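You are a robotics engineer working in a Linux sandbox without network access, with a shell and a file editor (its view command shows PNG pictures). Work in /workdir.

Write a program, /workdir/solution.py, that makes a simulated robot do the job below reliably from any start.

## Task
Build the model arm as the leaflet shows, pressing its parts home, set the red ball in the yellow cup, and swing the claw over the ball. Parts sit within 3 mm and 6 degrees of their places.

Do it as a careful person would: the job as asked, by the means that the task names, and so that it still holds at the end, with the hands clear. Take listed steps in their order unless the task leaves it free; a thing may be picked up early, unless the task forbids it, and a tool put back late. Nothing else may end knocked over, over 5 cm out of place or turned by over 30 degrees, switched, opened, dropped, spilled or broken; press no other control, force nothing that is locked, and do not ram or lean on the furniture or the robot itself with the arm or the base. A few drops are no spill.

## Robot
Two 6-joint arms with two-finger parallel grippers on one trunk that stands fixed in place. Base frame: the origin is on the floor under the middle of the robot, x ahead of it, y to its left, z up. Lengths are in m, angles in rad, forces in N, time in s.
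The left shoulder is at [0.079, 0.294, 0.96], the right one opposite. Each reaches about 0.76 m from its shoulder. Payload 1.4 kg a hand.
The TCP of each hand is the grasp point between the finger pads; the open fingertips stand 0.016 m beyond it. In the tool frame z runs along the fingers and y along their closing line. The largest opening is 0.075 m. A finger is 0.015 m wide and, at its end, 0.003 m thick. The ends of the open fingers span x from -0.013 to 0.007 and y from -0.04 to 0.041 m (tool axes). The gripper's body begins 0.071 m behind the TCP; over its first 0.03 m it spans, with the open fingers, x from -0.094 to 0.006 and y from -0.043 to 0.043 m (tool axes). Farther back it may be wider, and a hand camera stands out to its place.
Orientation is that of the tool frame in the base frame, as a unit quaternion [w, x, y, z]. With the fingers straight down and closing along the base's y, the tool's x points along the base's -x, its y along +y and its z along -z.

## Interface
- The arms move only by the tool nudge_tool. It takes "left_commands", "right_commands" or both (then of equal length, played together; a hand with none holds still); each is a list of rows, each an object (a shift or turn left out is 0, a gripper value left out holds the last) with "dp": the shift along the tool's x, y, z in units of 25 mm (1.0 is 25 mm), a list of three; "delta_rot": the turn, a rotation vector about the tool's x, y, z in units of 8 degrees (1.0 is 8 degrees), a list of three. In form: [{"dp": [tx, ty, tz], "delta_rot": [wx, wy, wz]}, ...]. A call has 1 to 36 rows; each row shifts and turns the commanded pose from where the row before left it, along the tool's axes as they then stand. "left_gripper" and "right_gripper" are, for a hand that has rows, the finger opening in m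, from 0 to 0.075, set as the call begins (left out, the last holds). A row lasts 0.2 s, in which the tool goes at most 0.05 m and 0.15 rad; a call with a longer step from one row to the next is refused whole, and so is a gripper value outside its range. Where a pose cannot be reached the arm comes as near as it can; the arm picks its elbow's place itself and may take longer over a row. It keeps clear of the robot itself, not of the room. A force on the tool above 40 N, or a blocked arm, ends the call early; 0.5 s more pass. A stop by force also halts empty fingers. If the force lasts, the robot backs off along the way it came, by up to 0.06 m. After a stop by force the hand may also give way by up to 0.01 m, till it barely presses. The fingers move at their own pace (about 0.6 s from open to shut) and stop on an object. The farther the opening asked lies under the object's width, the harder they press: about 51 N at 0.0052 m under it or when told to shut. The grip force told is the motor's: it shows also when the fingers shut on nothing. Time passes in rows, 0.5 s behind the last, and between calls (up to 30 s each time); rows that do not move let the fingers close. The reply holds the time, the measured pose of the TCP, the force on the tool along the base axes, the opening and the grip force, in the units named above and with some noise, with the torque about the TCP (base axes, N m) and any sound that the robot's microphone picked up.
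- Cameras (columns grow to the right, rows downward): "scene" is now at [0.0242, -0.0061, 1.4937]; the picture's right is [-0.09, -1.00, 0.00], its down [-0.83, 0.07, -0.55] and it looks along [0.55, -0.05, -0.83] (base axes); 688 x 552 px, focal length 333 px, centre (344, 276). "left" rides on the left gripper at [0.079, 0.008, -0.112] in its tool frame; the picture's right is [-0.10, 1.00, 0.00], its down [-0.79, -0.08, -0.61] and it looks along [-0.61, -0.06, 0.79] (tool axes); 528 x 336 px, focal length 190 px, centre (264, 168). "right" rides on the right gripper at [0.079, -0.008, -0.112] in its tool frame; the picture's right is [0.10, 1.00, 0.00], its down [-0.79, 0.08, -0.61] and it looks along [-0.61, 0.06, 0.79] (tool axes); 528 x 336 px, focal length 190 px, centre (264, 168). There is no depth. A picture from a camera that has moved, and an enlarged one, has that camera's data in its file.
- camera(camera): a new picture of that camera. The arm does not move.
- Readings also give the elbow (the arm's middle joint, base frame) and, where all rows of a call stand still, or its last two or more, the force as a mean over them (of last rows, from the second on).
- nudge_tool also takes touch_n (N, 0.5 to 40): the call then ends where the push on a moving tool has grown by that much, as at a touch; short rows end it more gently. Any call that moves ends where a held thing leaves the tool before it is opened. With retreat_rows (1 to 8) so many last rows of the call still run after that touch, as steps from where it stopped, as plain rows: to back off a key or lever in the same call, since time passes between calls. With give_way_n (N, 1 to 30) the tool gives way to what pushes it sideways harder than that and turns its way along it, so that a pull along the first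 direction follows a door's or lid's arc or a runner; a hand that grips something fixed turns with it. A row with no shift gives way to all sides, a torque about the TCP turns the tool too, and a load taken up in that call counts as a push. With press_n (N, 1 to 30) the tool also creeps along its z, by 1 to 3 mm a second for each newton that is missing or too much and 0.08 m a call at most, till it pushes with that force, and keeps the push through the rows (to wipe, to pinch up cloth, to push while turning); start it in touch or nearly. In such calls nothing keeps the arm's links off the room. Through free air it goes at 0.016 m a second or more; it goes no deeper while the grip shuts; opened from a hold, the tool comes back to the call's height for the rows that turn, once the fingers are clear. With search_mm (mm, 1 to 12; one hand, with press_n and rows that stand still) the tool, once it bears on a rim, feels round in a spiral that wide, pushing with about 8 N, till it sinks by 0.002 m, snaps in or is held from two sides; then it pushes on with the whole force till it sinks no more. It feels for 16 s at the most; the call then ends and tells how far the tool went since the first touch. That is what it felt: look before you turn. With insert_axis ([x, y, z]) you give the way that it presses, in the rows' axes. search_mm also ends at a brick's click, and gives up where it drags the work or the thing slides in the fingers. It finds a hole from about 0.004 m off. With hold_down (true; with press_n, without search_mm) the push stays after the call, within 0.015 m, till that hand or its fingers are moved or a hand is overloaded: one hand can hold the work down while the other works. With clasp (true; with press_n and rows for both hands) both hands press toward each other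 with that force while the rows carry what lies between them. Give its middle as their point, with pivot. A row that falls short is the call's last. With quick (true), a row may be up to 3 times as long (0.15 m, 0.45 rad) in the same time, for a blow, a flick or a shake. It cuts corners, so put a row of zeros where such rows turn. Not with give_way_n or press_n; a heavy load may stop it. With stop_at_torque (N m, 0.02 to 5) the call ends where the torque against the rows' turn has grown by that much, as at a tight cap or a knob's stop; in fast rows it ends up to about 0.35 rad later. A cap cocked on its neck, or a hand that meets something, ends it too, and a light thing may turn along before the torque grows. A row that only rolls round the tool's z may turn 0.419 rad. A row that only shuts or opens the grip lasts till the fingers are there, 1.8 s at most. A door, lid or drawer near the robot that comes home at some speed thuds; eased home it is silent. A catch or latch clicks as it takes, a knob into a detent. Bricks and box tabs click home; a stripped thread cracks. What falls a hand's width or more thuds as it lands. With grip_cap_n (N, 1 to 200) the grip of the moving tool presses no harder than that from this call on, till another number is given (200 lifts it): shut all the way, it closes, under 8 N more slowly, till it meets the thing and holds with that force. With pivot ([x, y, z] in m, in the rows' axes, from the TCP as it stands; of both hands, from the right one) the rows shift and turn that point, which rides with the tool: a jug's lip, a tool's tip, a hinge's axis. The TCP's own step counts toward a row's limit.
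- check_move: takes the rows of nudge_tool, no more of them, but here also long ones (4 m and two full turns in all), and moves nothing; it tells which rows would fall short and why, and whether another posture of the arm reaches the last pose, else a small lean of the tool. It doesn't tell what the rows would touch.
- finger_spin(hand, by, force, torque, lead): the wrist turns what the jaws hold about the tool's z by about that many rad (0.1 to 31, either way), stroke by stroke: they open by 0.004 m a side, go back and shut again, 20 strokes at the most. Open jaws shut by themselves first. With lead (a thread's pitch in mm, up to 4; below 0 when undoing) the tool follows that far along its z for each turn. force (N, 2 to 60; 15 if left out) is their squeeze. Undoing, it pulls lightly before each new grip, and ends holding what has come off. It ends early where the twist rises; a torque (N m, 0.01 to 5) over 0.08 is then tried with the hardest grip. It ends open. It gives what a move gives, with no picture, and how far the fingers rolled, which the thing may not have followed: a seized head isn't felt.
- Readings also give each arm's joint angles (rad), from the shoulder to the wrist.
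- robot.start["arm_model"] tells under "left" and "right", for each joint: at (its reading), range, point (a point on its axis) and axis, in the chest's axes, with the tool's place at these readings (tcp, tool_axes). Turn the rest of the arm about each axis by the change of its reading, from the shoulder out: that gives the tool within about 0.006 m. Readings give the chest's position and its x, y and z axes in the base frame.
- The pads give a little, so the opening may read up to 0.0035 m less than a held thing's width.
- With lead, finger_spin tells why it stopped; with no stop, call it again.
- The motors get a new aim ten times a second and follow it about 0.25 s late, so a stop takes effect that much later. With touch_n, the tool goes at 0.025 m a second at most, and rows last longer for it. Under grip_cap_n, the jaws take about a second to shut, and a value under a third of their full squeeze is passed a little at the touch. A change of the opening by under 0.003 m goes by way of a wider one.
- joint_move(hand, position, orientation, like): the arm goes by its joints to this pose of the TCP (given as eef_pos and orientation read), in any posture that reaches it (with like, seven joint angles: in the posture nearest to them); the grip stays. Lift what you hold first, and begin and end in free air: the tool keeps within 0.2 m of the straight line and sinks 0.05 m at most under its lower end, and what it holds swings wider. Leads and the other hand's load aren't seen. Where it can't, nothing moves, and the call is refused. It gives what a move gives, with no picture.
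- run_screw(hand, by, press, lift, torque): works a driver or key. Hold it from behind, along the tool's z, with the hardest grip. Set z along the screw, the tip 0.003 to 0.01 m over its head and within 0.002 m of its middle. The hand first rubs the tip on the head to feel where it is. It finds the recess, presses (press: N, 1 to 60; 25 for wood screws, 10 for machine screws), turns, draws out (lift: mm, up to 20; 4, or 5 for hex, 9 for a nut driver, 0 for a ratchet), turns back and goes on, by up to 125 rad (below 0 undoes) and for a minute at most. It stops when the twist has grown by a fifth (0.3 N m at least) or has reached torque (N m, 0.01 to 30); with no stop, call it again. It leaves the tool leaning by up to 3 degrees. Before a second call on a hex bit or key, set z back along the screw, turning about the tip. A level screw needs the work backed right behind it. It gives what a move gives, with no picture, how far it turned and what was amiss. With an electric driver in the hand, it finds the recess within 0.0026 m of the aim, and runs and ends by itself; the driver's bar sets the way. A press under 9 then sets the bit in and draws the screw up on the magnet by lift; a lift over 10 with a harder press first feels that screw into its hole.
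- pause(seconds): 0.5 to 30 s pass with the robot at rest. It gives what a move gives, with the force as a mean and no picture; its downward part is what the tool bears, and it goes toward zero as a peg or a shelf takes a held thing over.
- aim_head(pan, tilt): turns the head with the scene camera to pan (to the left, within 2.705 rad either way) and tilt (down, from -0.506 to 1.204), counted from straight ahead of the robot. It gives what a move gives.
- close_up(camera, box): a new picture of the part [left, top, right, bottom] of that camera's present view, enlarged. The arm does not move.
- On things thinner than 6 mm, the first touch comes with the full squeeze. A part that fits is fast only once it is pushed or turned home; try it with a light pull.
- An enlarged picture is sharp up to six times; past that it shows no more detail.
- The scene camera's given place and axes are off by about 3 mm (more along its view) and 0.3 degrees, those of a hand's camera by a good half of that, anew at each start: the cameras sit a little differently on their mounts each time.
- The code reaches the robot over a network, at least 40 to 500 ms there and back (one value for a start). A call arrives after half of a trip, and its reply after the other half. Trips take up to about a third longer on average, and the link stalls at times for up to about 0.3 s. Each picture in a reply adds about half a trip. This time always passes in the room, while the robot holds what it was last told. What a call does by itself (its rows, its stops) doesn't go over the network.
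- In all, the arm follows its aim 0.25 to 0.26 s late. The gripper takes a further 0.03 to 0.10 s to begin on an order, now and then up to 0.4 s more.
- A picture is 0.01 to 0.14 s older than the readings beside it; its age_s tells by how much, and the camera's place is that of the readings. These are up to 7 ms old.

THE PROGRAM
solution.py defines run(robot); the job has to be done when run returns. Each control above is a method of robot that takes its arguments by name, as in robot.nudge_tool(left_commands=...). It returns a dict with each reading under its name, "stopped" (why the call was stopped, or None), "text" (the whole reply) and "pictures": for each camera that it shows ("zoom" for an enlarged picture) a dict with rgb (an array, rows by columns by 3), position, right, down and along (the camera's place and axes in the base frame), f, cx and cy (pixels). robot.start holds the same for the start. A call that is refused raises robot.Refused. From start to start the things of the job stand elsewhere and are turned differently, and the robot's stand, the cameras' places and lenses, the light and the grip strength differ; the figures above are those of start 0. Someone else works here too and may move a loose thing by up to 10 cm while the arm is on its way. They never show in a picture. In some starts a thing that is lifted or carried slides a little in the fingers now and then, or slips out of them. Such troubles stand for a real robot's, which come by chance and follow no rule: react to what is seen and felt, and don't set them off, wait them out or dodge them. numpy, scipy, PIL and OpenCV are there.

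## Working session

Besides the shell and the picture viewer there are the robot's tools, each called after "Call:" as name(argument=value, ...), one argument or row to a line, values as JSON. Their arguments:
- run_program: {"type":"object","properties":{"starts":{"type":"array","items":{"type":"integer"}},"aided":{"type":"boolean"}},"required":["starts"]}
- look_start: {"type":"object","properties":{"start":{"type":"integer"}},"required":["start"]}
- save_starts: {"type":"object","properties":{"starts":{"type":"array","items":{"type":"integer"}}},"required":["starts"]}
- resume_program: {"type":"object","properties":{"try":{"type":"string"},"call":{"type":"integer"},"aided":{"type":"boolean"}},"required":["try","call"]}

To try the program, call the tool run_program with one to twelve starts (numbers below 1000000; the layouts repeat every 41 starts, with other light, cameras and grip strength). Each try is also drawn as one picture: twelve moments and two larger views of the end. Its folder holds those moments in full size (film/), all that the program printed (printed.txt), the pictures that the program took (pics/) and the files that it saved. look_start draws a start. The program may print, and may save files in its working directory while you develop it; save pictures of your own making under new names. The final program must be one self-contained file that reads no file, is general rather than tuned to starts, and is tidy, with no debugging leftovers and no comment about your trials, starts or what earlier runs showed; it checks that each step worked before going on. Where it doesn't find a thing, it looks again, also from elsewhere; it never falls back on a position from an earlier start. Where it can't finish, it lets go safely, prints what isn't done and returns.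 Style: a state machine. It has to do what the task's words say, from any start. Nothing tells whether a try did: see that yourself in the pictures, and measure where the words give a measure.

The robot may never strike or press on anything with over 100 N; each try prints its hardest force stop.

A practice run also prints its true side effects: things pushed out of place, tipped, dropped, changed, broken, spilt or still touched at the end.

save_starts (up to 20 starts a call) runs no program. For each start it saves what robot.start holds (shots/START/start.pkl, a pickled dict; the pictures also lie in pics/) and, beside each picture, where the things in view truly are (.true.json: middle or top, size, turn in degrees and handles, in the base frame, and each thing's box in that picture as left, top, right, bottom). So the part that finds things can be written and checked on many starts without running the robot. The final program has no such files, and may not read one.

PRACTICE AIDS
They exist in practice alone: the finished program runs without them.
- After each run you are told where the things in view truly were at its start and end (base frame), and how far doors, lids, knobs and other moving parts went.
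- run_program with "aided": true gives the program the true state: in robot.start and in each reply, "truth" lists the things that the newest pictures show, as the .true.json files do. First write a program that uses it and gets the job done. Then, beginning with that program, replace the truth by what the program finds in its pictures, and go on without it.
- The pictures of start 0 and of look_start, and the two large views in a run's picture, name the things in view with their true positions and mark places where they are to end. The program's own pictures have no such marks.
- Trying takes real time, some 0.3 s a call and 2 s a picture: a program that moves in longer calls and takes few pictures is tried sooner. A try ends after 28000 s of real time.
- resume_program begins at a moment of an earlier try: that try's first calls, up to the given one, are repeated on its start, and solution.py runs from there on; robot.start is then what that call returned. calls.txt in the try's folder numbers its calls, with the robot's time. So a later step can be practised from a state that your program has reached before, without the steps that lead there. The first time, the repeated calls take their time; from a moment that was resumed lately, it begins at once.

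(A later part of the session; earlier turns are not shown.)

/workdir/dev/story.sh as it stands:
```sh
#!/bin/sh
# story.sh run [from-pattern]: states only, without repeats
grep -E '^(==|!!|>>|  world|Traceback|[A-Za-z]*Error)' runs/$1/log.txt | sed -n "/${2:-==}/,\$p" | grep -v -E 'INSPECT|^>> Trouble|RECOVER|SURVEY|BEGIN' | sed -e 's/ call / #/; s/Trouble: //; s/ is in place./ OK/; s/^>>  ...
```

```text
truly, at the start (base frame, m): arm base middle [0.461, -0.144, 0.753], turned -88.0 degrees; counterweight middle [0.53, 0.124, 0.75], turned -103.0 degrees; claw jaw middle [0.552, 0.078, 0.779], turned -90.0 degrees; counterweight middle [0.424, 0.063, 0.75], turned -90.0 degrees; claw jaw middle [0.5, 0.078, 0.779], turned 90.0 degrees; red ball middle [0.542, -0.348, 0.766], turned -91.0 degrees; arm controller middle [0.525, 0.38, 0.761], turned -90.0 degrees; blue-hub motor middle [0.556, 0.292, 0.761], turned -90.0 degrees; ball cup middle [0.498, 0.182, 0.755], turned 39.0 degrees; orange-hub motor middle [0.49, 0.292, 0.766], turned -90.0 degrees; slanted strut middle [0.558, 0.197, 0.787], turned -90.0 degrees; boom middle [0.426, 0.302, 0.767], turned -90.0 degrees; green-hub motor middle [0.422, 0.137, 0.761], turned -90.0 degrees; turntable middle [0.459, -0.099, 0.766], turned to 0.0 degrees (shut 0.0, open 100.0); arm parts board middle [0.49, 0.23, 0.774], turned -90.0 degrees; arm leaflet middle [0.695, 0.118, 0.873], turned -90.0 degrees
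truly, at the end (base frame, m): arm base middle [0.46, -0.145, 0.753], turned -88.0 degrees; counterweight middle [0.457, -0.075, 0.908], turned -110.0 degrees; claw jaw middle [0.49, -0.258, 0.873], turned -88.0 degrees; counterweight middle [0.457, -0.075, 0.897], turned -174.0 degrees; claw jaw middle [0.438, -0.261, 0.873], turned 92.0 degrees; red ball middle [0.464, -0.259, 0.797], turned -80.0 degrees; arm controller middle [0.457, -0.026, 0.772], turned -88.0 degrees; blue-hub motor middle [0.411, -0.174, 0.772], turned -89.0 degrees; ball cup middle [0.464, -0.259, 0.766], turned 12.0 degrees; orange-hub motor middle [0.459, -0.1, 0.789], turned -90.0 degrees; slanted strut middle [0.459, -0.108, 0.843], turned -90.0 degrees; boom middle [0.46, -0.166, 0.897], turned -88.0 degrees; green-hub motor middle [0.459, -0.145, 0.907], turned -88.0 degrees; main keyboard first alt key middle [0.4, -0.515, 0.757], slid to -0.0 (shut 0.0, open 0.004); main keyboard space key middle [0.419, -0.581, 0.757], slid to -0.0 (shut 0.0, open 0.004); main keyboard first system key middle [0.393, -0.492, 0.757], slid to -0.0 (shut 0.0, open 0.004)
truly, parts that move: turntable turns from 0 (shut) to 100 (open) degrees: 0 at the start, 0 to 57.5 on the way, 55.9 at the end; main keyboard first alt key slides from 0 (shut) to 4 (open) mm: -0 at the start, -0 to -0 on the way, -0 at the end; main keyboard space key slides from 0 (shut) to 4 (open) mm: -0 at the start, -0 to -0 on the way, -0 at the end; main keyboard first system key slides from 0 (shut) to 4 (open) mm: -0 at the start, -0 to -0 on the way, -0 at the end; main keyboard escape key slides from 0 (shut) to 4 (open) mm: -0 at the start, -0 to -0 on the way, -0 at the end; main keyboard grave key slides from 0 (shut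) to 4 (open) mm: -0 at the start, -0 to -0 on the way, -0 at the end; spare mouse second button slides from 0 (shut) to 1 (open) mm: -0 at the start, -0 to -0 on the way, -0 at the end; main keyboard function one key slides from 0 (shut) to 4 (open) mm: -0 at the start, -0 to -0 on the way, -0 at the end
The cup is in place.
The blue motor is in place.
The controller is in place.
The orange motor is in place.
The strut is in place.
The boom is in place.
The lower counterweight is in place.
The upper counterweight is in place.
The green motor is in place.
The left jaw is in place.
The right jaw is in place.
The ball is in place.
The model is built, and the claw stands 0.4 degrees off the cup.
calls 426, time 675, cpu 95

start 15: the program ran to its end; ended at 1640 s after 1000 calls; force stops 0; side effects: arm jaw0 is still touched; picture: runs/023_start15/film.png
truly, at the start (base frame, m): arm base middle [0.433, -0.21, 0.753], turned -89.0 degrees; counterweight middle [0.318, -0.085, 0.745], turned 171.0 degrees; claw jaw middle [0.616, -0.258, 0.751], turned 17.0 degrees; counterweight middle [0.452, 0.086, 0.75], turned 93.0 degrees; claw jaw middle [0.475, -0.015, 0.757], turned -28.0 degrees; red ball middle [0.462, -0.416, 0.766], turned -86.0 degrees; arm controller middle [0.475, 0.33, 0.761], turned -90.0 degrees; blue-hub motor middle [0.506, 0.242, 0.761], turned -90.0 degrees; ball cup middle [0.386, 0.092, 0.755], turned 71.0 degrees; orange-hub motor middle [0.44, 0.242, 0.766], turned -90.0 degrees; slanted strut middle [0.506, 0.132, 0.787], turned 102.0 degrees; boom middle [0.376, 0.252, 0.767], turned -90.0 degrees; green-hub motor middle [0.319, 0.088, 0.756], turned 100.0 degrees; turntable middle [0.433, -0.165, 0.766],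 turned to 0.0 degrees (shut 0.0, open 100.0); arm parts board middle [0.44, 0.18, 0.774], turned -90.0 degrees; arm leaflet middle [0.645, 0.068, 0.873], turned -90.0 degrees
truly, at the end (base frame, m): arm base middle [0.434, -0.21, 0.753], turned -89.0 degrees; counterweight middle [0.423, -0.142, 0.897], turned 147.0 degrees; claw jaw middle [0.478, -0.321, 0.89], turned 116.0 degrees; counterweight middle [0.422, -0.143, 0.908], turned 10.0 degrees; claw jaw middle [0.525, -0.299, 0.873], turned -65.0 degrees; red ball middle [0.462, -0.416, 0.766], turned -86.0 degrees; arm controller middle [0.432, -0.091, 0.772], turned -89.0 degrees; blue-hub motor middle [0.384, -0.239, 0.772], turned -89.0 degrees; ball cup middle [0.435, -0.325, 0.767], turned -46.0 degrees; orange-hub motor middle [0.433, -0.165, 0.789], turned -64.0 degrees; slanted strut middle [0.437, -0.173, 0.843], turned -63.0 degrees; boom middle [0.462, -0.225, 0.897], turned -65.0 degrees; green-hub motor middle [0.453, -0.206, 0.907], turned -64.0 degrees; turntable middle [0.433, -0.165, 0.766], turned to 30.1 degrees (shut 0.0, open 100.0); programming lead square plug middle [0.667, -0.325, 0.745], turned 93.0 degrees; main keyboard escape key middle [0.435, -0.489, 0.757], slid to -0.0 (shut 0.0, open 0.004)
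truly, parts that move: turntable turns from 0 (shut) to 100 (open) degrees: 0 at the start, 0 to 35 on the way, 30.1 at the end; main keyboard first control key slides from 0 (shut) to 4 (open) mm: -0 at the start, -0 to -0 on the way, -0 at the end; main keyboard first shift key slides from 0 (shut) to 4 (open) mm: -0 at the start, -0 to -0 on the way, -0 at the end; main keyboard letter a key slides from 0 (shut) to 4 (open) mm: -0 at the start, -0 to -0 on the way, -0 at the end; main keyboard first alt key slides from 0 (shut) to 4 (open) mm: -0 at the start, -0 to -0 on the way, -0 at the end; main keyboard first system key slides from 0 (shut) to 4 (open) mm: -0 at the start, -0 to -0 on the way, -0 at the end; main keyboard escape key slides from 0 (shut) to 4 (open) mm: -0 at the start, -0 to -0 on the way, -0 at the end; main keyboard grave key slides from 0 (shut) to 4 (open) mm: -0 at the start, -0 to -0 on the way, -0 at the end
Trouble: the cup does not show as it was seen.
Trouble: the cup does not go home.
The cup is in place.
Trouble: the blue motor does not go home.
The blue motor is in place.
The controller is in place.
The orange motor is in place.
The strut is in place.
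The boom is in place.
The lower counterweight is in place.
The upper counterweight is in place.
The green motor is in place.
The left jaw is in place.
Trouble: the right jaw does not go home.
capped at 1000
calls 1001, time 1640, cpu 230

start 18: the program ran to its end; ended at 971 s after 560 calls; force stops 0; side effects: none; picture: runs/023_start18/film.png
truly, at the start (base frame, m): arm base middle [0.535, -0.24, 0.753], turned -88.0 degrees; counterweight middle [0.695, -0.299, 0.745], turned 113.0 degrees; claw jaw middle [0.489, -0.014, 0.756], turned -78.0 degrees; counterweight middle [0.408, 0.05, 0.745], turned -36.0 degrees; claw jaw middle [0.55, -0.022, 0.779], turned 90.0 degrees; red ball middle [0.538, -0.458, 0.766], turned -78.0 degrees; arm controller middle [0.575, 0.28, 0.761], turned -90.0 degrees; blue-hub motor middle [0.591, 0.21, 0.761], turned 80.0 degrees; ball cup middle [0.545, 0.105, 0.755], turned -90.0 degrees; orange-hub motor middle [0.526, 0.187, 0.766], turned -90.0 degrees; slanted strut middle [0.604, 0.094, 0.787], turned 99.0 degrees; boom middle [0.476, 0.202, 0.767], turned -90.0 degrees; green-hub motor middle [0.412, 0.146, 0.756], turned 86.0 degrees; turntable middle [0.533, -0.195, 0.766], turned to 0.0 degrees (shut 0.0, open 100.0); arm parts board middle [0.54, 0.13, 0.774], turned -90.0 degrees
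truly, at the end (base frame, m): arm base middle [0.534, -0.24, 0.753], turned -88.0 degrees; counterweight middle [0.532, -0.171, 0.908], turned 41.0 degrees; claw jaw middle [0.563, -0.355, 0.873], turned -88.0 degrees; counterweight middle [0.532, -0.171, 0.897], turned -123.0 degrees; claw jaw middle [0.511, -0.356, 0.873], turned 92.0 degrees; red ball middle [0.538, -0.355, 0.797], turned -66.0 degrees; arm controller middle [0.53, -0.121, 0.772], turned -88.0 degrees; blue-hub motor middle [0.485, -0.27, 0.772], turned -88.0 degrees; ball cup middle [0.538, -0.355, 0.766], turned -139.0 degrees; orange-hub motor middle [0.533, -0.195, 0.789], turned -88.0 degrees; slanted strut middle [0.533, -0.204, 0.843], turned -88.0 degrees; boom middle [0.535, -0.262, 0.897], turned -88.0 degrees; green-hub motor middle [0.534, -0.241, 0.907], turned -88.0 degrees; main keyboard first control key middle [0.437, -0.569, 0.757], slid to -0.0 (shut 0.0, open 0.004); main keyboard first system key middle [0.443, -0.592, 0.757], slid to -0.0 (shut 0.0, open 0.004); main keyboard first alt key middle [0.45, -0.615, 0.757], slid to -0.0 (shut 0.0, open 0.004)
truly, parts that move: turntable turns from 0 (shut) to 100 (open) degrees: 0 at the start, 0 to 57.1 on the way, 55.2 at the end; main keyboard first control key slides from 0 (shut) to 4 (open) mm: -0 at the start, -0 to -0 on the way, -0 at the end; main keyboard first system key slides from 0 (shut) to 4 (open) mm: -0 at the start, -0 to -0 on the way, -0 at the end; main keyboard first alt key slides from 0 (shut) to 4 (open) mm: -0 at the start, -0 to -0 on the way, -0 at the end; main keyboard escape key slides from 0 (shut) to 4 (open) mm: -0 at the start, -0 to -0 on the way, -0 at the end; main keyboard grave key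 slides from 0 (shut) to 4 (open) mm: -0 at the start, -0 to -0 on the way, -0 at the end; spare mouse second button slides from 0 (shut) to 1 (open) mm: -0 at the start, -0 to -0 on the way, -0 at the end; spare mouse wheel turns from 0 (shut) to 360 (open) degrees: -0 at the start, -0 to -0 on the way, -0 at the end
The cup is in place.
The blue motor is in place.
The controller is in place.
The orange motor is in place.
The strut is in place.
The boom is in place.
The lower counterweight is in place.
The upper counterweight is in place.
The green motor is in place.
The left jaw is in place.
The right jaw is in place.
The ball is in place.
The model is built, and the claw stands 0.7 degrees off the cup.
calls 560, time 968, cpu 146

start 1: the program ran to its end; ended at 1191 s after 644 calls; force stops 0; side effects: none; picture: runs/023_start1/film.png
truly, at the start (base frame, m): arm base middle [0.522, -0.425, 0.753], turned -2.0 degrees; counterweight middle [0.516, -0.082, 0.75], turned -72.0 degrees; claw jaw middle [0.42, -0.072, 0.756], turned -175.0 degrees; counterweight middle [0.529, -0.214, 0.745], turned -162.0 degrees; claw jaw middle [0.514, -0.292, 0.751], turned 6.0 degrees; red ball middle [0.463, -0.566, 0.766], turned -107.0 degrees; arm controller middle [0.525, 0.18, 0.761], turned -90.0 degrees; blue-hub motor middle [0.562, 0.018, 0.761], turned -69.0 degrees; ball cup middle [0.495, 0.005, 0.755], turned -90.0 degrees; orange-hub motor middle [0.49, 0.092, 0.766], turned -90.0 degrees; slanted strut middle [0.367, 0.069, 0.782], turned 89.0 degrees; boom middle [0.426, 0.102, 0.767], turned -90.0 degrees; green-hub motor middle [0.43, -0.234, 0.756], turned 168.0 degrees; turntable middle [0.477, -0.424, 0.766], turned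 to 0.0 degrees (shut 0.0, open 100.0); main keyboard grave key middle [0.459, -0.646, 0.757], slid to -0.0 (shut 0.0, open 0.004); main keyboard first control key middle [0.387, -0.669, 0.757], slid to -0.0 (shut 0.0, open 0.004)
truly, at the end (base frame, m): arm base middle [0.522, -0.425, 0.753], turned -2.0 degrees; counterweight middle [0.452, -0.422, 0.908], turned 125.0 degrees; claw jaw middle [0.637, -0.403, 0.873], turned -2.0 degrees; counterweight middle [0.452, -0.423, 0.897], turned 114.0 degrees; claw jaw middle [0.636, -0.454, 0.873], turned 178.0 degrees; red ball middle [0.637, -0.43, 0.797], turned -36.0 degrees; arm controller middle [0.403, -0.421, 0.772], turned -2.0 degrees; blue-hub motor middle [0.548, -0.476, 0.772], turned -2.0 degrees; ball cup middle [0.637, -0.43, 0.766], turned -150.0 degrees; orange-hub motor middle [0.477, -0.424, 0.789], turned -1.0 degrees; slanted strut middle [0.485, -0.424, 0.843], turned -1.0 degrees; boom middle [0.543, -0.426, 0.897], turned -2.0 degrees; green-hub motor middle [0.522, -0.425, 0.907], turned -1.0 degrees; main keyboard first control key middle [0.387, -0.669, 0.757], slid to -0.0 (shut 0.0, open 0.004); main keyboard first system key middle [0.393, -0.692, 0.757], slid to -0.0 (shut 0.0, open 0.004); main keyboard first shift key middle [0.408, -0.673, 0.757], slid to -0.0 (shut 0.0, open 0.004)
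truly, parts that move: turntable turns from 0 (shut) to 100 (open) degrees: 0 at the start, 0 to 53.7 on the way, 53.7 at the end; main keyboard grave key slides from 0 (shut) to 4 (open) mm: -0 at the start, -0 to -0 on the way, -0 at the end; main keyboard first control key slides from 0 (shut) to 4 (open) mm: -0 at the start, -0 to -0 on the way, -0 at the end; main keyboard first system key slides from 0 (shut) to 4 (open) mm: -0 at the start, -0 to -0 on the way, -0 at the end; main keyboard first shift key slides from 0 (shut) to 4 (open) mm: -0 at the start, -0 to -0 on the way, -0 at the end; spare mouse second button slides from 0 (shut) to 1 (open) mm: -0 at the start, -0 to -0 on the way, -0 at the end; spare mouse wheel turns from 0 (shut) to 360 (open) degrees: -0 at the start, -0 to -0 on the way, -0 at the end; main keyboard escape key slides from 0 (shut) to 4 (open) mm: -0 at the start, -0 to -0 on the way, -0 at the end
The cup is in place.
The blue motor is in place.
The controller is in place.
Trouble: the right arm was stopped: stopped in row 8 (right hand): the held thing left the tool; the commanded pose is now the measured one.
The orange motor is in place.
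The strut is in place.
The boom is in place.
The lower counterweight is in place.
The upper counterweight is in place.
The green motor is in place.
The left jaw is in place.
The right jaw is in place.
The ball is in place.
The model is built, and the claw stands 0.6 degrees off the cup.
calls 644, time 1189, cpu 285

start 5: the program ran to its end; ended at 1101 s after 559 calls; force stops 0; side effects: none; picture: runs/023_start5/film.png
truly, at the start (base frame, m): arm base middle [0.435, -0.2, 0.753], turned -90.0 degrees; counterweight middle [0.562, 0.356, 0.745], turned -103.0 degrees; claw jaw middle [0.561, -0.317, 0.751], turned -27.0 degrees; counterweight middle [0.455, 0.08, 0.75], turned 148.0 degrees; claw jaw middle [0.303, -0.068, 0.748], turned -6.0 degrees; red ball middle [0.471, -0.4, 0.766], turned -107.0 degrees; arm controller middle [0.475, 0.33, 0.761], turned -90.0 degrees; blue-hub motor middle [0.506, 0.242, 0.761], turned -90.0 degrees; ball cup middle [0.445, 0.155, 0.755], turned -90.0 degrees; orange-hub motor middle [0.44, 0.242, 0.766], turned -90.0 degrees; slanted strut middle [0.508, 0.147, 0.787], turned -90.0 degrees; boom middle [0.376, 0.252, 0.767], turned -90.0 degrees; green-hub motor middle [0.372, 0.053, 0.761], turned 121.0 degrees; turntable middle [0.435, -0.155, 0.766], turned to 0.0 degrees (shut 0.0, open 100.0); arm parts board middle [0.44, 0.18, 0.774], turned -90.0 degrees; arm leaflet middle [0.645, 0.068, 0.873], turned -90.0 degrees
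truly, at the end (base frame, m): arm base middle [0.435, -0.2, 0.753], turned -90.0 degrees; counterweight middle [0.434, -0.131, 0.908], turned 141.0 degrees; claw jaw middle [0.409, -0.315, 0.873], turned 90.0 degrees; counterweight middle [0.433, -0.13, 0.897], turned 43.0 degrees; claw jaw middle [0.46, -0.315, 0.873], turned -90.0 degrees; red ball middle [0.435, -0.315, 0.797], turned -125.0 degrees; arm controller middle [0.435, -0.081, 0.772], turned -90.0 degrees; blue-hub motor middle [0.385, -0.228, 0.772], turned -91.0 degrees; ball cup middle [0.435, -0.315, 0.766], turned -140.0 degrees; orange-hub motor middle [0.435, -0.155, 0.789], turned -92.0 degrees; slanted strut middle [0.435, -0.163, 0.843], turned -92.0 degrees; boom middle [0.434, -0.221, 0.897], turned -90.0 degrees; green-hub motor middle [0.434, -0.2, 0.907], turned -89.0 degrees; main keyboard first alt key middle [0.35, -0.565, 0.757], slid to -0.0 (shut 0.0, open 0.004); main keyboard first system key middle [0.343, -0.542, 0.757], slid to -0.0 (shut 0.0, open 0.004); main keyboard first control key middle [0.337, -0.519, 0.757], slid to -0.0 (shut 0.0, open 0.004)
truly, parts that move: turntable turns from 0 (shut) to 100 (open) degrees: 0 at the start, 0 to 56.6 on the way, 56.1 at the end; main keyboard first control key slides from 0 (shut) to 4 (open) mm: -0 at the start, -0 to -0 on the way, -0 at the end; main keyboard first shift key slides from 0 (shut) to 4 (open) mm: -0 at the start, -0 to -0 on the way, -0 at the end; main keyboard letter a key slides from 0 (shut) to 4 (open) mm: -0 at the start, -0 to -0 on the way, -0 at the end; main keyboard first alt key slides from 0 (shut) to 4 (open) mm: -0 at the start, -0 to -0 on the way, -0 at the end; main keyboard first system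 key slides from 0 (shut) to 4 (open) mm: -0 at the start, -0 to -0 on the way, -0 at the end; main keyboard escape key slides from 0 (shut) to 4 (open) mm: -0 at the start, -0 to -0 on the way, -0 at the end; main keyboard grave key slides from 0 (shut) to 4 (open) mm: -0 at the start, -0 to -0 on the way, -0 at the end
The cup is in place.
The blue motor is in place.
The controller is in place.
The orange motor is in place.
The strut is in place.
The boom is in place.
The lower counterweight is in place.
The upper counterweight is in place.
The green motor is in place.
Trouble: the left fingers shut to 0 mm on the jaw.
The left jaw is in place.
The right jaw is in place.
The ball is in place.
The model is built, and the claw stands 0.4 degrees off the cup.
calls 559, time 1097, cpu 244

start 16: the program ran to its end; ended at 1385 s after 772 calls; force stops 0; side effects: none; picture: runs/023_start16/film.png
truly, at the start (base frame, m): arm base middle [0.463, -0.297, 0.753], turned -86.0 degrees; counterweight middle [0.49, -0.011, 0.75], turned -90.0 degrees; claw jaw middle [0.571, -0.078, 0.756], turned 180.0 degrees; counterweight middle [0.5, 0.175, 0.75], turned -165.0 degrees; claw jaw middle [0.56, 0.142, 0.757], turned 68.0 degrees; red ball middle [0.525, -0.512, 0.766], turned -90.0 degrees; arm controller middle [0.525, 0.23, 0.761], turned -90.0 degrees; blue-hub motor middle [0.498, 0.066, 0.761], turned -68.0 degrees; ball cup middle [0.624, 0.246, 0.75], turned 83.0 degrees; orange-hub motor middle [0.369, -0.006, 0.761], turned 90.0 degrees; slanted strut middle [0.558, 0.047, 0.787], turned -90.0 degrees; boom middle [0.426, 0.152, 0.767], turned -90.0 degrees; green-hub motor middle [0.422, -0.013, 0.761], turned -90.0 degrees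; turntable middle [0.46, -0.252, 0.766], turned to 0.0 degrees (shut 0.0, open 100.0); arm parts board middle [0.49, 0.08, 0.774], turned -90.0 degrees; arm leaflet middle [0.695, -0.032, 0.873], turned -90.0 degrees
truly, at the end (base frame, m): arm base middle [0.463, -0.297, 0.753], turned -86.0 degrees; counterweight middle [0.458, -0.227, 0.897], turned -157.0 degrees; claw jaw middle [0.446, -0.413, 0.873], turned 94.0 degrees; counterweight middle [0.458, -0.228, 0.908], turned 129.0 degrees; claw jaw middle [0.497, -0.41, 0.873], turned -86.0 degrees; red ball middle [0.471, -0.412, 0.797], turned -16.0 degrees; arm controller middle [0.455, -0.178, 0.772], turned -86.0 degrees; blue-hub motor middle [0.415, -0.328, 0.772], turned -86.0 degrees; ball cup middle [0.471, -0.412, 0.766], turned -82.0 degrees; orange-hub motor middle [0.46, -0.252, 0.789], turned -87.0 degrees; slanted strut middle [0.461, -0.26, 0.843], turned -87.0 degrees; boom middle [0.465, -0.318, 0.897], turned -86.0 degrees; green-hub motor middle [0.463, -0.297, 0.907], turned -86.0 degrees; main keyboard first control key middle [0.387, -0.619, 0.757], slid to -0.0 (shut 0.0, open 0.004); main keyboard first system key middle [0.393, -0.642, 0.757], slid to -0.0 (shut 0.0, open 0.004); main keyboard first shift key middle [0.408, -0.623, 0.757], slid to -0.0 (shut 0.0, open 0.004)
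truly, parts that move: turntable turns from 0 (shut) to 100 (open) degrees: 0 at the start, 0 to 54.9 on the way, 54.9 at the end; main keyboard first shift key slides from 0 (shut) to 4 (open) mm: -0 at the start, -0 to -0 on the way, -0 at the end; main keyboard caps lock key slides from 0 (shut) to 4 (open) mm: -0 at the start, -0 to -0 on the way, -0 at the end; main keyboard letter a key slides from 0 (shut) to 4 (open) mm: -0 at the start, -0 to -0 on the way, -0 at the end; main keyboard first control key slides from 0 (shut) to 4 (open) mm: -0 at the start, -0 to -0 on the way, -0 at the end; main keyboard first system key slides from 0 (shut) to 4 (open) mm: -0 at the start, -0 to -0 on the way, -0 at the end; main keyboard escape key slides from 0 (shut) to 4 (open) mm: -0 at the start, -0 to -0 on the way, -0 at the end; main keyboard grave key slides from 0 (shut) to 4 (open) mm: -0 at the start, -0 to -0 on the way, -0 at the end
The cup is in place.
Trouble: the blue motor does not go home.
The blue motor is in place.
The controller is in place.
The orange motor is in place.
The strut is in place.
Trouble: the left arm was stopped: stopped in row 10 (left hand): the held thing left the tool; the commanded pose is now the measured one.
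The boom is in place.
The lower counterweight is in place.
The upper counterweight is in place.
The green motor is in place.
The left jaw is in place.
Trouble: the boom does not show where it was.
The right jaw is in place.
The ball is in place.
The model is built, and the claw stands 0.3 degrees off the cup.
calls 772, time 1381, cpu 219
```

```bash
cd /workdir; cat /tmp/p3.txt; ls runs/023_start15 | grep -v jpg; dev/story.sh 023_start15 | cut -c1-170 | head -70
```

```text
== start 10
10.9 left jaw SWIN R(559,-329,135)t35/g42 c0.1 to 20 PICK L(623,-39,19)t35/g25 c1.3 HAND L(504,0,130)t64/g19 c0.0 R(504,0,130)t51/g42 c0.0 MOUN R(615,-458,151)t44/g42 c0.2 19s
13.3 right ja PICK L(525,-188,13)t50/g32L c2.7 HAND L(464,0,220)t86/g26 c0.0 R(464,0,220)t49/g42 c0.0 MOUN R(591,-468,151)t38/g42 c0.2 15s
total 47s 106 MB
== start 14
11.9 left jaw PICK R(623,-291,13)t31/g34 c0.3 STAG R(387,62,18)t31/g34 c0.0 PICK L(387,62,18)t11/g29 c1.1 HAND L(377,70,160)t44/g23 c0.0 R(377,70,160)t46/g42 c0.0 MOUN R(549,-307,151)t30/g42 c0.7 242s
13.2 right ja PICK L(526,-90,9)t28/g30 c2.9 HAND L(387,0,130)t59/g24 c0.0 R(387,0,130)t45/g42 c0.0 MOUN R(534,-329,151)t44/g42 c0.3 23s
total 282s 106 MB
== start 16
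9.4 left jaw SWIN R(483,-269,135)t20/g38 c0.1 to 20 PICK L(548,156,18)t19/g25L c2.1 HAND L(428,70,160)t37/g19 c0.0 R(428,70,160)t62/g42 c0.0 MOUN R(538,-398,151)t20/g42 c0.2 36s
10.9 right ja PICK L(557,-96,15)t49/g16 c1.4 HAND L(398,0,220)t60/g18 c0.0 R(398,0,220)t79/g42 c0.0 MOUN R(515,-408,151)t20/g42 c0.2 15s
total 134s 108 MB
== start 17
total 38s 109 MB
Traceback (most recent call last):
  File "/workdir/dev/t_plan.py", line 7, in <module>
    r=R(); r.start=pickle.load(open('shots/%d/start.pkl'%s,'rb')); w=world(s); arms=[Hand(r,h,w) for h in('left','right')]
                                                                     ~~~~~^^^
  File "<string>", line 39, in world
FileNotFoundError: [Errno 2] No such file or directory: '/workdir/dev/world19.pkl'
calls.txt
film
film.png
log.txt
pics
printed.txt
rec.pkl
solution.py
  world leaf(623,68,131) boar(439,181,33) ball(460,-417,26) cup(384,93,15) cont(474,332,20) boom(374,254,27) stru(505,133,47) oran(439,244,26) gree(317,89,15) blue(505,24
== 0 #12 PICK cup R(384,93,5)t0/g58 c0.4 route 0.5
!! the cup does not show as it was seen
  world leaf(623,68,131) boar(439,181,33) ball(460,-418,26) cont(474,332,20) boom(374,254,27) stru(505,133,47) oran(439,244,26) gree(317,89,15) blue(505,244,20) weig(450,
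== 46 #29 PICK cup R(421,40,5)t10/g58 c0.4 route 1.6
== 76 #42 MOUNT cup R(433,-326,16)t13/g58 c0.0 route 0.0
!! the cup does not go home
  world leaf(623,68,132) boar(439,181,33) ball(460,-418,26) cont(474,332,20) boom(374,254,27) stru(505,133,47) oran(439,244,26) gree(317,89,15) blue(505,244,20) weig(450,
== 259 #211 MOUNT cup R(433,-326,16)t13/g58 c0.1 route 3.1
   ok cup OK
== 312 #249 PICK blue L(505,244,5)t44/g45 c0.3 route 2.1
== 337 #262 MOUNT blue L(382,-239,16)t45/g45 c0.2 route 0.2
!! the blue motor does not go home
  world leaf(623,68,132) boar(439,181,33) ball(460,-418,26) cont(474,332,20) boom(374,254,27) stru(505,133,47) oran(439,244,26) gree(317,89,15) weig(450,87,10) weig(316,-
== 528 #389 STAGE blue L(392,40,5)t47/g45 c0.2 route 3.9
== 557 #403 PICK blue R(397,37,4)t1/g45 c0.1 route 0.3
== 591 #419 MOUNT blue R(382,-240,17)t0/g45 c0.2 route 0.2
   ok blue motor OK
== 611 #434 PICK controller L(474,332,5)t20/g66 c0.2 route 1.1
== 638 #448 MOUNT controller L(430,-92,16)t20/g66 c0.5 route 0.5
   ok controller OK
== 654 #459 PICK orange L(439,244,5)t30/g45 c0.2 route 1.0
== 677 #471 MOUNT orange L(431,-166,28)t28/g45 c0.1 route 0.1
   ok orange motor OK
== 793 #550 PICK strut R(507,125,5)t40/g38L c1.8 route 3.1
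== 826 #566 MOUNT strut R(432,-166,60)t38/g38 c0.2 route 0.2
   ok strut OK
== 859 #583 PICK boom L(374,295,6)t0/g38 c0.1 route 3.8
== 893 #600 STAGE boom L(380,75,5)t0/g38 c0.1 route 3.6
== 916 #613 PICK boom R(381,78,4)t10/g38 c0.1 route 0.3
== 948 #628 MOUNT boom R(453,-179,135)t10/g38 c0.1 route 0.1
   ok boom OK
== 972 #644 PICK weight R(316,-85,0)t10/g48 c0.4 route 0.6
== 997 #657 MOUNT weight R(412,-151,151)t10/g48 c0.0 route 0.0
   ok lower counterweight OK
== 1027 #680 PICK weight R(450,87,5)t20/g48 c0.5 route 0.8
== 1051 #693 MOUNT weight R(412,-151,162)t20/g48 c0.0 route 0.0
   ok upper counterweight OK
== 1078 #713 PICK green R(317,89,0)t23/g48L c1.7 route 3.2
== 1098 #723 MOUNT green R(470,-190,151)t19/g48 c0.1 route 0.1
   ok green motor OK
== 1120 #737 PICK jaw L(497,-5,12)t13/g25 c0.2 route 7.6
== 1176 #754 HAND_OVER jaw L(395,0,130)t49/g19 c0.0 R(395,0,130)t55/g42 c0.0 route 6.1
== 1219 #774 MOUNT jaw R(571,-245,150)t29/g42 c0.3 route 0.3
   ok left jaw OK
== 1270 #809 SWING  R(453,-179,135)t20/g38 c0.1 route 14.6
== 1316 #825 PICK jaw R(623,-237,13)t25/g26L c2.0 route 14.1
== 1345 #836 STAGE jaw R(394,214,18)t34/g26 c0.7 route 10.3
== 1377 #850 PICK jaw L(393,213,19)t12/g28 c1.1 route 6.5
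== 1423 #866 HAND_OVER jaw L(385,70,160)t35/g22 c0.0 R(385,70,160)t60/g42 c0.0 route 5.4
== 1458 #887 MOUNT jaw R(478,-320,151)t9/g42 c0.1 route 0.1
!! the right jaw does not go home
  world leaf(623,68,132) boar(443,180,33) ball(461,-418,26) missing [] swing 24.3
== 1599 #979 MOUNT jaw R(489,-316,151)t10/g42 c0.3 route 3.3
>> capped at 1000
>> calls 1001, time 1640, cpu 230
```

```bash
cd /workdir; awk '/call 42 MOUNT/,/call 249/' runs/023_start15/log.txt | grep -v "fit#" | cut -c1-150 | awk '/seat:|lean|wiggle|press|==|!!|snap/' | head -120
```

```text
== 76 call 42 MOUNT cup R(433,-326,16)t13/g58 c0.0 route 0.0
    seat: part is off [-4.3 4.4 49.4 | 1.8 1.8 -0.0] swing 55.1 grip [-0.3 -0.7 2.7 | -0.2 1.3 -0.0]
    seat: part is off [-1.3 -0.9 9.3 | -0.4 -0.3 0.0] swing 55.1 grip [-0.2 -0.7 2.6 | -0.2 1.6 -0.0]
    seat: part is off [3.4 0.7 15.9 | -0.9 -0.9 0.0] swing 55.1 grip [-0.2 -0.7 2.6 | -0.2 1.6 -0.0]
   98 r lean<find_pegs<fit_part n2 at [ 431.7 -326.   782.9]  w38.1 F [-2.3, 0.3, 3.2] 
      lean 1.0 N part-point [-1.4  0.3  6.5]
   99 r lean<find_pegs<fit_part n2 at [ 431.7 -326.5  782.6]  w38.1 F [-4.3, 0.7, 6.1] 
      lean 3.0 N part-point [-1.3 -0.1  6.2]
   103 r wiggle<find_pegs<fit_part n18 at [ 433.  -328.   777.3]  w38.1 F [2.1, 0.1, 0.2] 
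      wiggle 1.2 N part-point [ 0.  -1.5  0.9]
   104 r press<press_home<fit_part n2 at [ 433.6 -326.2  777.2]  w38.1 F [5.5, -1.9, -0.4] 
      press 2 N part-point [0.8 0.2 0.8]
   105 r press<press_home<fit_part n2 at [ 432.3 -327.1  776.8]  w38.1 F [-4.0, 0.5, 5.9] 
      press 4 N part-point [-0.6 -0.6  0.3]
   106 r press<press_home<fit_part n2 at [ 432.7 -327.5  776.5]  w38.1 F [-5.0, 1.1, 9.1] 
      press 6 N part-point [-0.2 -1.1  0. ]
   107 r press<press_home<fit_part n2 at [ 433.3 -326.5  776.4]  w38.1 F [-4.9, 0.0, 9.3] 
      press 8 N part-point [ 0.4 -0.1 -0.1]
   108 r press<press_home<fit_part n2 at [ 433.2 -327.1  777.1]  w38.1 F [5.2, 0.4, 6.4] 
      press 10 N part-point [ 0.4 -0.6  0.6]
   109 r press<press_home<fit_part n2 at [ 433.1 -327.7  775.9]  w38.1 F [-4.3, 1.2, 13.5] 
      press 12 N part-point [ 0.2 -1.3 -0.5]
   110 r press<press_home<fit_part n2 at [ 433.2 -327.   775.9]  w38.1 F [-4.7, -0.4, 15.9] 
      press 14 N part-point [ 0.3 -0.5 -0.5]
    seat: part is off [-0.2 -0.2 0.9 | 0.1 0.0 -0.0] swing 55.1 grip [-0.3 -0.7 2.7 | -0.3 1.6 -0.0]
   113 r press<press_home<fit_part n2 at [ 433.1 -326.2  776.7]  w38.1 F [-3.5, 0.1, 7.3] 
      press 2 N part-point [0.2 0.2 0.1]
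   114 r press<press_home<fit_part n2 at [ 432.7 -326.7  776.8]  w38.1 F [-5.2, 1.1, 6.1] 
      press 4 N part-point [-0.3 -0.2  0.3]
   115 r press<press_home<fit_part n2 at [ 433.5 -326.3  777.1]  w38.1 F [4.9, -1.7, 3.8] 
      press 6 N part-point [0.6 0.1 0.6]
   116 r press<press_home<fit_part n2 at [ 433.  -326.8  776.2]  w38.1 F [-2.8, 1.2, 11.5] 
      press 8 N part-point [ 0.1 -0.3 -0.3]
   117 r press<press_home<fit_part n2 at [ 433.1 -326.2  777.3]  w38.1 F [3.2, -0.4, 6.3] 
      press 10 N part-point [0.2 0.3 0.7]
   118 r press<press_home<fit_part n2 at [ 433.3 -326.8  777.1]  w38.1 F [4.7, -0.3, 8.7] 
      press 12 N part-point [ 0.5 -0.2  0.6]
   119 r press<press_home<fit_part n2 at [ 432.8 -325.8  776.8]  w38.1 F [1.5, -1.0, 11.5] 
      press 14 N part-point [-0.1  0.7  0.2]
    seat: part is off [-1.5 0.3 13.7 | -0.0 0.5 0.0] swing 55.1 grip [-0.2 -0.8 2.6 | -0.3 1.5 0.0]
    seat: part is off [1.8 -0.2 12.6 | -0.2 -0.2 0.0] swing 55.1 grip [-0.2 -0.7 2.7 | -0.3 1.6 -0.0]
   126 r lean<find_pegs<fit_part n2 at [ 431.9 -326.1  780.1]  w38.1 F [-3.2, 0.6, 0.9] 
      lean 1.0 N part-point [-1.2  0.4  3.5]
   127 r press<press_home<fit_part n2 at [ 433.4 -326.5  777.3]  w38.1 F [5.8, -1.3, -0.7] 
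      press 2 N part-point [ 0.7 -0.   0.7]
   128 r press<press_home<fit_part n2 at [ 432.3 -326.4  777. ]  w38.1 F [-4.9, 1.3, 4.3] 
      press 2 N part-point [-0.6  0.   0.4]
   129 r press<press_home<fit_part n2 at [ 432.3 -326.5  777. ]  w38.1 F [-5.6, 1.5, 6.2] 
      press 4 N part-point [-0.6 -0.   0.4]
   130 r press<press_home<fit_part n2 at [ 432.6 -326.8  776.6]  w38.1 F [-4.3, 1.0, 6.9] 
      press 6 N part-point [-0.3 -0.3  0. ]
   131 r press<press_home<fit_part n2 at [ 433.1 -326.   776.4]  w38.1 F [-3.0, -0.5, 9.1] 
      press 8 N part-point [ 0.3  0.5 -0.1]
   132 r press<press_home<fit_part n2 at [ 433.5 -326.8  776.8]  w38.1 F [4.1, -0.3, 8.0] 
      press 10 N part-point [ 0.7 -0.4  0.2]
   134 r press<press_home<fit_part n2 at [ 432.8 -327.3  776.4]  w38.1 F [3.4, -0.3, 15.2] 
      press 12 N part-point [-0.1 -0.9 -0.1]
   135 r press<press_home<fit_part n2 at [ 432.8 -326.5  775.8]  w38.1 F [-2.7, -0.2, 16.5] 
      press 14 N part-point [-0.3  0.  -0.7]
    seat: part is off [-0.1 0.1 1.0 | -0.1 0.3 0.0] swing 55.1 grip [-0.2 -0.8 2.7 | -0.3 1.7 -0.1]
   137 r press<press_home<fit_part n2 at [ 433.9 -327.7  777.9]  w38.1 F [7.1, 0.0, 0.3] 
      press 2 N part-point [ 1.  -1.3  1.4]
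   138 r press<press_home<fit_part n2 at [ 433.4 -327.1  776.8]  w38.1 F [2.6, -2.8, 9.5] 
      press 4 N part-point [ 0.7 -0.7  0.2]
   139 r press<press_home<fit_part n2 at [ 433.2 -326.6  776.8]  w38.1 F [-4.3, -0.3, 8.9] 
      press 6 N part-point [ 0.4 -0.2  0.2]
   140 r press<press_home<fit_part n2 at [ 433.4 -328.   776.8]  w38.1 F [-5.9, 0.8, 9.9] 
      press 8 N part-point [ 0.4 -1.5  0.2]
   141 r press<press_home<fit_part n2 at [ 433.4 -327.8  777.3]  w38.1 F [5.3, -1.3, 6.3] 
      press 10 N part-point [ 0.6 -1.4  0.8]
   142 r press<press_home<fit_part n2 at [ 433.3 -327.5  776.3]  w38.1 F [0.9, -1.5, 15.2] 
      press 12 N part-point [ 0.5 -1.  -0.2]
   143 r press<press_home<fit_part n2 at [ 433.1 -327.5  776.6]  w38.1 F [4.0, -2.1, 12.7] 
      press 14 N part-point [ 0.2 -1.1  0.1]
    seat: part is off [2.1 -0.2 17.1 | 0.1 -0.7 0.0] swing 55.1 grip [-0.2 -0.7 2.6 | -0.4 1.5 -0.0]
    seat: part is off [5.1 -0.1 16.3 | -0.1 -1.2 0.0] swing 55.1 grip [-0.2 -0.7 2.6 | -0.3 1.5 -0.0]
   153 r lean<find_pegs<fit_part n2 at [ 432.2 -326.6  777.7]  w38.1 F [-3.6, 0.4, 2.6] 
      lean 1.0 N part-point [-2.5 -0.2  1.2]
   154 r press<press_home<fit_part n2 at [ 433.7 -326.7  777.1]  w38.1 F [5.4, 0.6, 0.5] 
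      press 2 N part-point [-0.7 -0.1  0.6]
   155 r press<press_home<fit_part n2 at [ 433.5 -326.4  776.2]  w38.1 F [-7.2, -0.3, 7.6] 
      press 4 N part-point [-1.   0.2 -0.4]
   156 r press<press_home<fit_part n2 at [ 433.7 -325.8  777. ]  w38.1 F [2.9, -1.0, 4.2] 
      press 6 N part-point [-0.8  0.8  0.5]
   157 r press<press_home<fit_part n2 at [ 433.4 -326.8  776.9]  w38.1 F [4.0, 0.2, 4.6] 
      press 8 N part-point [-1.1 -0.3  0.4]
   158 r press<press_home<fit_part n2 at [ 433.4 -326.4  776.8]  w38.1 F [3.3, -2.9, 7.3] 
      press 10 N part-point [-1.1  0.1  0.3]
   159 r press<press_home<fit_part n2 at [ 433.  -325.8  776.6]  w38.1 F [-1.9, 0.1, 9.1] 
      press 12 N part-point [-1.5  0.7  0.1]
   160 r press<press_home<fit_part n2 at [ 432.8 -326.9  776.5]  w38.1 F [-2.6, 0.9, 10.5] 
      press 14 N part-point [-1.7 -0.4 -0. ]
    seat: part is off [-0.3 0.0 1.0 | 0.0 0.2 -0.0] swing 55.1 grip [-0.2 -0.7 2.7 | -0.3 1.7 -0.0]
   162 r press<press_home<fit_part n2 at [ 433.5 -326.7  777.8]  w38.1 F [4.3, -0.4, 0.0] 
      press 2 N part-point [ 0.6 -0.2  1.2]
   164 r press<press_home<fit_part n2 at [ 433.6 -325.8  777.5]  w38.1 F [7.3, -1.7, 1.8] 
      press 4 N part-point [0.8 0.7 0.9]
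   164 r press<press_home<fit_part n2 at [ 433.2 -326.8  776.7]  w38.1 F [-1.6, 1.7, 10.0] 
      press 6 N part-point [ 0.3 -0.3  0.1]
   166 r press<press_home<fit_part n2 at [ 433.6 -326.1  777.2]  w38.1 F [1.4, 0.0, 5.5] 
      press 8 N part-point [0.7 0.5 0.6]
   167 r press<press_home<fit_part n2 at [ 433.1 -326.3  777.4]  w38.1 F [0.6, 1.6, 6.7] 
      press 10 N part-point [0.2 0.3 0.8]
   168 r press<press_home<fit_part n2 at [ 433.  -326.9  777.4]  w38.1 F [3.0, -0.3, 8.6] 
      press 12 N part-point [ 0.1 -0.4  0.8]
   169 r press<press_home<fit_part n2 at [ 432.9 -325.8  777. ]  w38.1 F [4.7, -2.0, 15.3] 
      press 14 N part-point [0.  0.7 0.4]
    seat: part is off [3.7 -0.3 17.1 | 0.0 0.2 -0.0] swing 55.1 grip [-0.2 -0.7 2.7 | -0.3 1.5 -0.0]
   175 r lean<find_pegs<fit_part n2 at [ 432.1 -327.1  779.3]  w38.1 F [-2.3, 0.5, 1.4] 
      lean 1.0 N part-point [ 0.1 -0.4  2.8]
   176 r press<press_home<fit_part n2 at [ 433.3 -328.1  777. ]  w38.1 F [6.7, -2.2, -0.5] 
      press 2 N part-point [ 2.1 -1.8  0.4]
   178 r press<press_home<fit_part n2 at [ 431.7 -327.8  776.6]  w38.1 F [-3.7, 0.2, 5.1] 
      press 2 N part-point [ 0.4 -1.4 -0. ]
   179 r press<press_home<fit_part n2 at [ 431.9 -327.   776.4]  w38.1 F [-3.1, -0.8, 6.6] 
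      press 4 N part-point [ 0.6 -0.7 -0.2]
   180 r press<press_home<fit_part n2 at [ 432.3 -327.8  776.4]  w38.1 F [-4.1, 1.3, 9.5] 
      press 6 N part-point [ 1.  -1.4 -0.2]
   181 r press<press_home<fit_part n2 at [ 432.8 -327.1  775.8]  w38.1 F [-1.7, -2.5, 11.3] 
      press 8 N part-point [ 1.5 -0.8 -0.7]
```

```bash
cd /workdir; awk '/^   110 r press/,/^   127 r/' runs/023_start15/log.txt | grep -v "^      " | cut -c1-170 | head -50; awk '/call 29 PICK/,/call 42/' runs/023_start15/log.txt | cut -c1-170; sed -n '/^FINGER_SECTIONS/,/^def lim/p' src/*.py | head -60
```

```text
   110 r press<press_home<fit_part n2 at [ 433.2 -327.   775.9]  w38.1 F [-4.7, -0.4, 15.9] 
   111 r relax<fit_part<mount n1 at [ 432.8 -327.5  777.1]  w38.1 F [-1.2, 1.2, 1.6] 
     fit#9/23 find_load cup [0.5 0.5 -0.3 | -0.6 -1.4 0.0] m0.97 n164
     fit#9/24 find_self 2 [0.0 -0.8 -0.4 | -0.1 0.1 -0.1] m1.00 n78
    seat: part is off [-0.2 -0.2 0.9 | 0.1 0.0 -0.0] swing 55.1 grip [-0.3 -0.7 2.7 | -0.3 1.6 -0.0]
   113 r press<press_home<fit_part n2 at [ 433.1 -326.2  776.7]  w38.1 F [-3.5, 0.1, 7.3] 
   114 r press<press_home<fit_part n2 at [ 432.7 -326.7  776.8]  w38.1 F [-5.2, 1.1, 6.1] 
   115 r press<press_home<fit_part n2 at [ 433.5 -326.3  777.1]  w38.1 F [4.9, -1.7, 3.8] 
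   116 r press<press_home<fit_part n2 at [ 433.  -326.8  776.2]  w38.1 F [-2.8, 1.2, 11.5] 
   117 r press<press_home<fit_part n2 at [ 433.1 -326.2  777.3]  w38.1 F [3.2, -0.4, 6.3] 
   118 r press<press_home<fit_part n2 at [ 433.3 -326.8  777.1]  w38.1 F [4.7, -0.3, 8.7] 
   119 r press<press_home<fit_part n2 at [ 432.8 -325.8  776.8]  w38.1 F [1.5, -1.0, 11.5] 
   120 r relax<is_fast<fit_part n1 at [ 432.7 -326.   777.3]  w38.1 F [-0.2, 0.3, 1.5] 
   122 r go<is_fast<fit_part n5 at [ 433.1 -325.9  784.5] miss [-0.4 -0.2 -0.2 | 0.1 0.2 -0.2] w38.1 F [-2.0, 0.0, -0.4] 
   123 r go<fit_part<mount n5 at [ 432.  -326.5  790.2] miss [1.2 0.5 1.4 | -0.0 -0.6 0.2] w38.1 F [4.0, -1.2, -2.0] 
     fit#10/25 find_load cup [0.5 0.6 -0.2 | -0.5 -1.3 -0.0] m1.00 n163
     fit#10/26 find_self 2 [0.4 -0.2 -0.0 | 0.0 -0.1 0.2] m0.96 n86
    seat: part is off [-1.5 0.3 13.7 | -0.0 0.5 0.0] swing 55.1 grip [-0.2 -0.8 2.6 | -0.3 1.5 0.0]
   125 r line_up<align<fit_part n3 at [ 434.3 -326.6  788.7] miss [0.4 -0.2 0.3 | -0.1 -0.2 0.1] w38.1 F [2.0, -0.4, 0.3] 
     fit#11/27 find_load cup [0.5 0.5 -0.3 | -0.6 -1.3 0.0] m1.00 n164
     fit#11/28 find_self 2 [-0.3 0.2 -0.5 | 0.1 0.1 -0.0] m1.00 n74
    seat: part is off [1.8 -0.2 12.6 | -0.2 -0.2 0.0] swing 55.1 grip [-0.2 -0.7 2.7 | -0.3 1.6 -0.0]
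   126 r lean<find_pegs<fit_part n2 at [ 431.9 -326.1  780.1]  w38.1 F [-3.2, 0.6, 0.9] 
   127 r press<press_home<fit_part n2 at [ 433.4 -326.5  777.3]  w38.1 F [5.8, -1.3, -0.7] 
== 46 call 29 PICK cup R(421,40,5)t10/g58 c0.4 route 1.6
   61 r travel<pick<pick n28 at [411.2  51.8 873.7] miss [0.3 -3.9 -2.1 | -0.5 0.6 -0.2] w58.1 F [-1.7, -3.2, -1.3] 
     fit#2/8 find_self 15 [-0.7 1.8 -1.0 | 0.1 0.1 0.0] m0.81 n505
     fit#2/9 find_part cup [0.0 -0.1 0.2 | -0.1 -0.0 0.0] m0.82 n149
     fit#2/10 find_part cup [0.3 -0.2 0.6 | -0.5 -1.1 -0.3] m0.82 n158
   64 r go<pick<pick n9 at [418.2  42.9 794.8] miss [-0.5 -0.2 -2.0 | -0.2 -0.1 0.1] w58.1 F [1.9, 2.1, -0.3] 
     fit#3/11 find_self 15 [-1.3 1.3 0.1 | -0.0 0.0 0.0] m0.72 n401
     fit#3/12 find_part cup [-0.1 0.0 -0.3 | -0.0 0.0 -0.0] m0.74 n175
   66 r trim<pick<pick n3 at [418.8  42.3 794.1] miss [-1.0 0.5 -0.5 | 0.3 0.4 -0.0] w58.1 F [-1.6, -1.2, -1.1] 
   68 r go<pick<pick n7 at [419.3  41.9 765.4] miss [1.0 -1.3 -2.5 | 0.0 0.1 -0.1] w58.1 F [0.4, -0.5, 0.8] 
     fit#4/13 find_self 15 [-1.1 0.9 -0.1 | 0.2 0.1 0.1] m0.61 n386
     fit#4/14 find_self 15 [-1.1 0.9 -0.1 | 0.2 0.1 0.1] m0.62 n386
     fit#4/15 find_part cup [0.1 0.1 -0.1 | 0.1 -0.3 0.0] m0.58 n177
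   70 r trim<pick<pick n3 at [420.3  41.3 765.4] miss [-0.5 -1.0 -2.3 | -0.2 0.2 0.0] w58.1 F [0.7, 1.2, 2.2] 
   71 r trim<pick<pick n3 at [420.2  41.4 765.5] miss [-0.6 -0.9 -2.4 | -0.2 0.2 0.0] w58.1 F [3.6, 3.7, 1.4] 
   72 r trim<pick<pick n3 at [420.4  40.6 765.2] miss [-0.9 -0.1 -2.2 | -0.1 0.1 0.0] w58.1 F [-2.1, -1.6, 1.5] 
   74 r shut_on<pick<pick n1 at [420.7  40.3 765.2]  w38.6 F [-2.0, -3.0, 1.8] 
   76 r pick<pick n10 at [420.7  39.3 799.7] miss [0.1 1.0 7.6 | 0.7 -0.4 -0.1] w38.6 F [2.3, 3.7, 0.3] 
     fit#5/16 find_load cup [-0.7 -0.6 -1.1 | 1.5 1.4 -0.0] m0.69 n165
== 76 call 42 MOUNT cup R(433,-326,16)t13/g58 c0.0 route 0.0
FINGER_SECTIONS = [(16, -4, 4.5, 3), (0, -13, 6, 6), (-22, -29, 7, 12), (-45, -55, 7, 20), (-59, -86, 7, 25),
                   (-71, -88, 7, 25)]
FINGER = finger(*zip(FINGER_SECTIONS, FINGER_SECTIONS[1:]))
FINGER_HULL = finger(FINGER_SECTIONS[:2] + FINGER_SECTIONS[-2:])
PALM = blocks((-94, 6, -48, 48, -92, -64), (-88, -14, -31, 31, -135, -92), (-80, -8, -36, 36, -205, -135))
LIMB = sphere(0, 45, "black")
CAMERA = blocks((-14, 80, -12, 12, -130, -116), (66, 100, -22, 22, -138, -104))


def gripper(T, opening, fingers=FINGER_HULL):
    """The bodies of a gripper; the last one is its camera."""
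    return [Body("finger", fingers, T @ pose(EY * opening / 2)),
            Body("finger", fingers, T @ pose(-EY * opening / 2, np.diag([1.0, -1, 1]))),
            Body("palm", PALM, T), Body("camera", CAMERA, T)]


class Grasp:
    """A pose of the tool in a part's frame. One that is already taken needs less margin than a planned one.

    The part is free to be pressed onto its pegs if the grasp fits; it may swivel by play (degrees) as the pads meet it.
    """

    def __init__(self, T, width, cost, fits, taken=False, play=1.0):
        self.T, self.width, self.cost, self.fits, self.taken, self.play = T, width, cost, fits, taken, play

    def pinched(self, shape, slip=0.0):
        """From where to where along the closing line the pads meet a shape, if the tool is off by slip."""
        x, y, z = apply(inverse(self.T), shape.skin[:, :3]).T
        depth, back, front, _ = np.array(FINGER_SECTIONS[::-1]).T * MM
        radius = shape.skin[:, 3]
        met = ((z - radius < depth[-1]) & (np.abs(y) - radius < self.width / 2 + 12 * MM)
               & (x + slip + radius > np.interp(z, depth, back)) & (x + slip - radius < np.interp(z, depth, front)))
        return np.array([(y - radius)[met].min(initial=0), (y + radius)[met].max(initial=0)])

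    def is_sure(self, shape):
        """Tells if the pads meet the shape where they are meant to, and nothing else before."""
        return all(np.abs(self.pinched(shape, slip)).max() < self.width / 2 + 2 * MM for slip in (-2 * MM, 2 * MM))


TILTS = (0, 10, -10, 20, -20, 30, -30, 38, -38, 44, -44, 50, -50, 60, -60)


def grasps(centre, across, width, depth, cost=0.0, down=-EZ, most=50, fits=True, lowest=1.2):
    """Grasps about one closing line, with the fingertips depth (mm) beyond its centre but not under lowest."""
    found = []
    for side, tilt in itertools.product((1, -1), (tilt for tilt in TILTS if abs(tilt) <= most)):
        y = side * unit(np.array(across, float))
        z = rot(y * tilt * DEG) @ down
        x = np.cross(y, z)
        tip = np.array(centre) + z * depth
        tip[2] = max(tip[2], lowest + max(4.5 * x[2], -7 * x[2])) if down[2] == -1 else tip[2]
        place = (tip - 16 * z + x) * MM
        found.append(Grasp(pose(place, np.array([x, y, z]).T), width * MM, cost + (tilt / 35) ** 2, fits))
    return found


def one_sided(found):
    """A round part has no need of the same grasps from its other side."""
    return found[:len(found) // 2]
```

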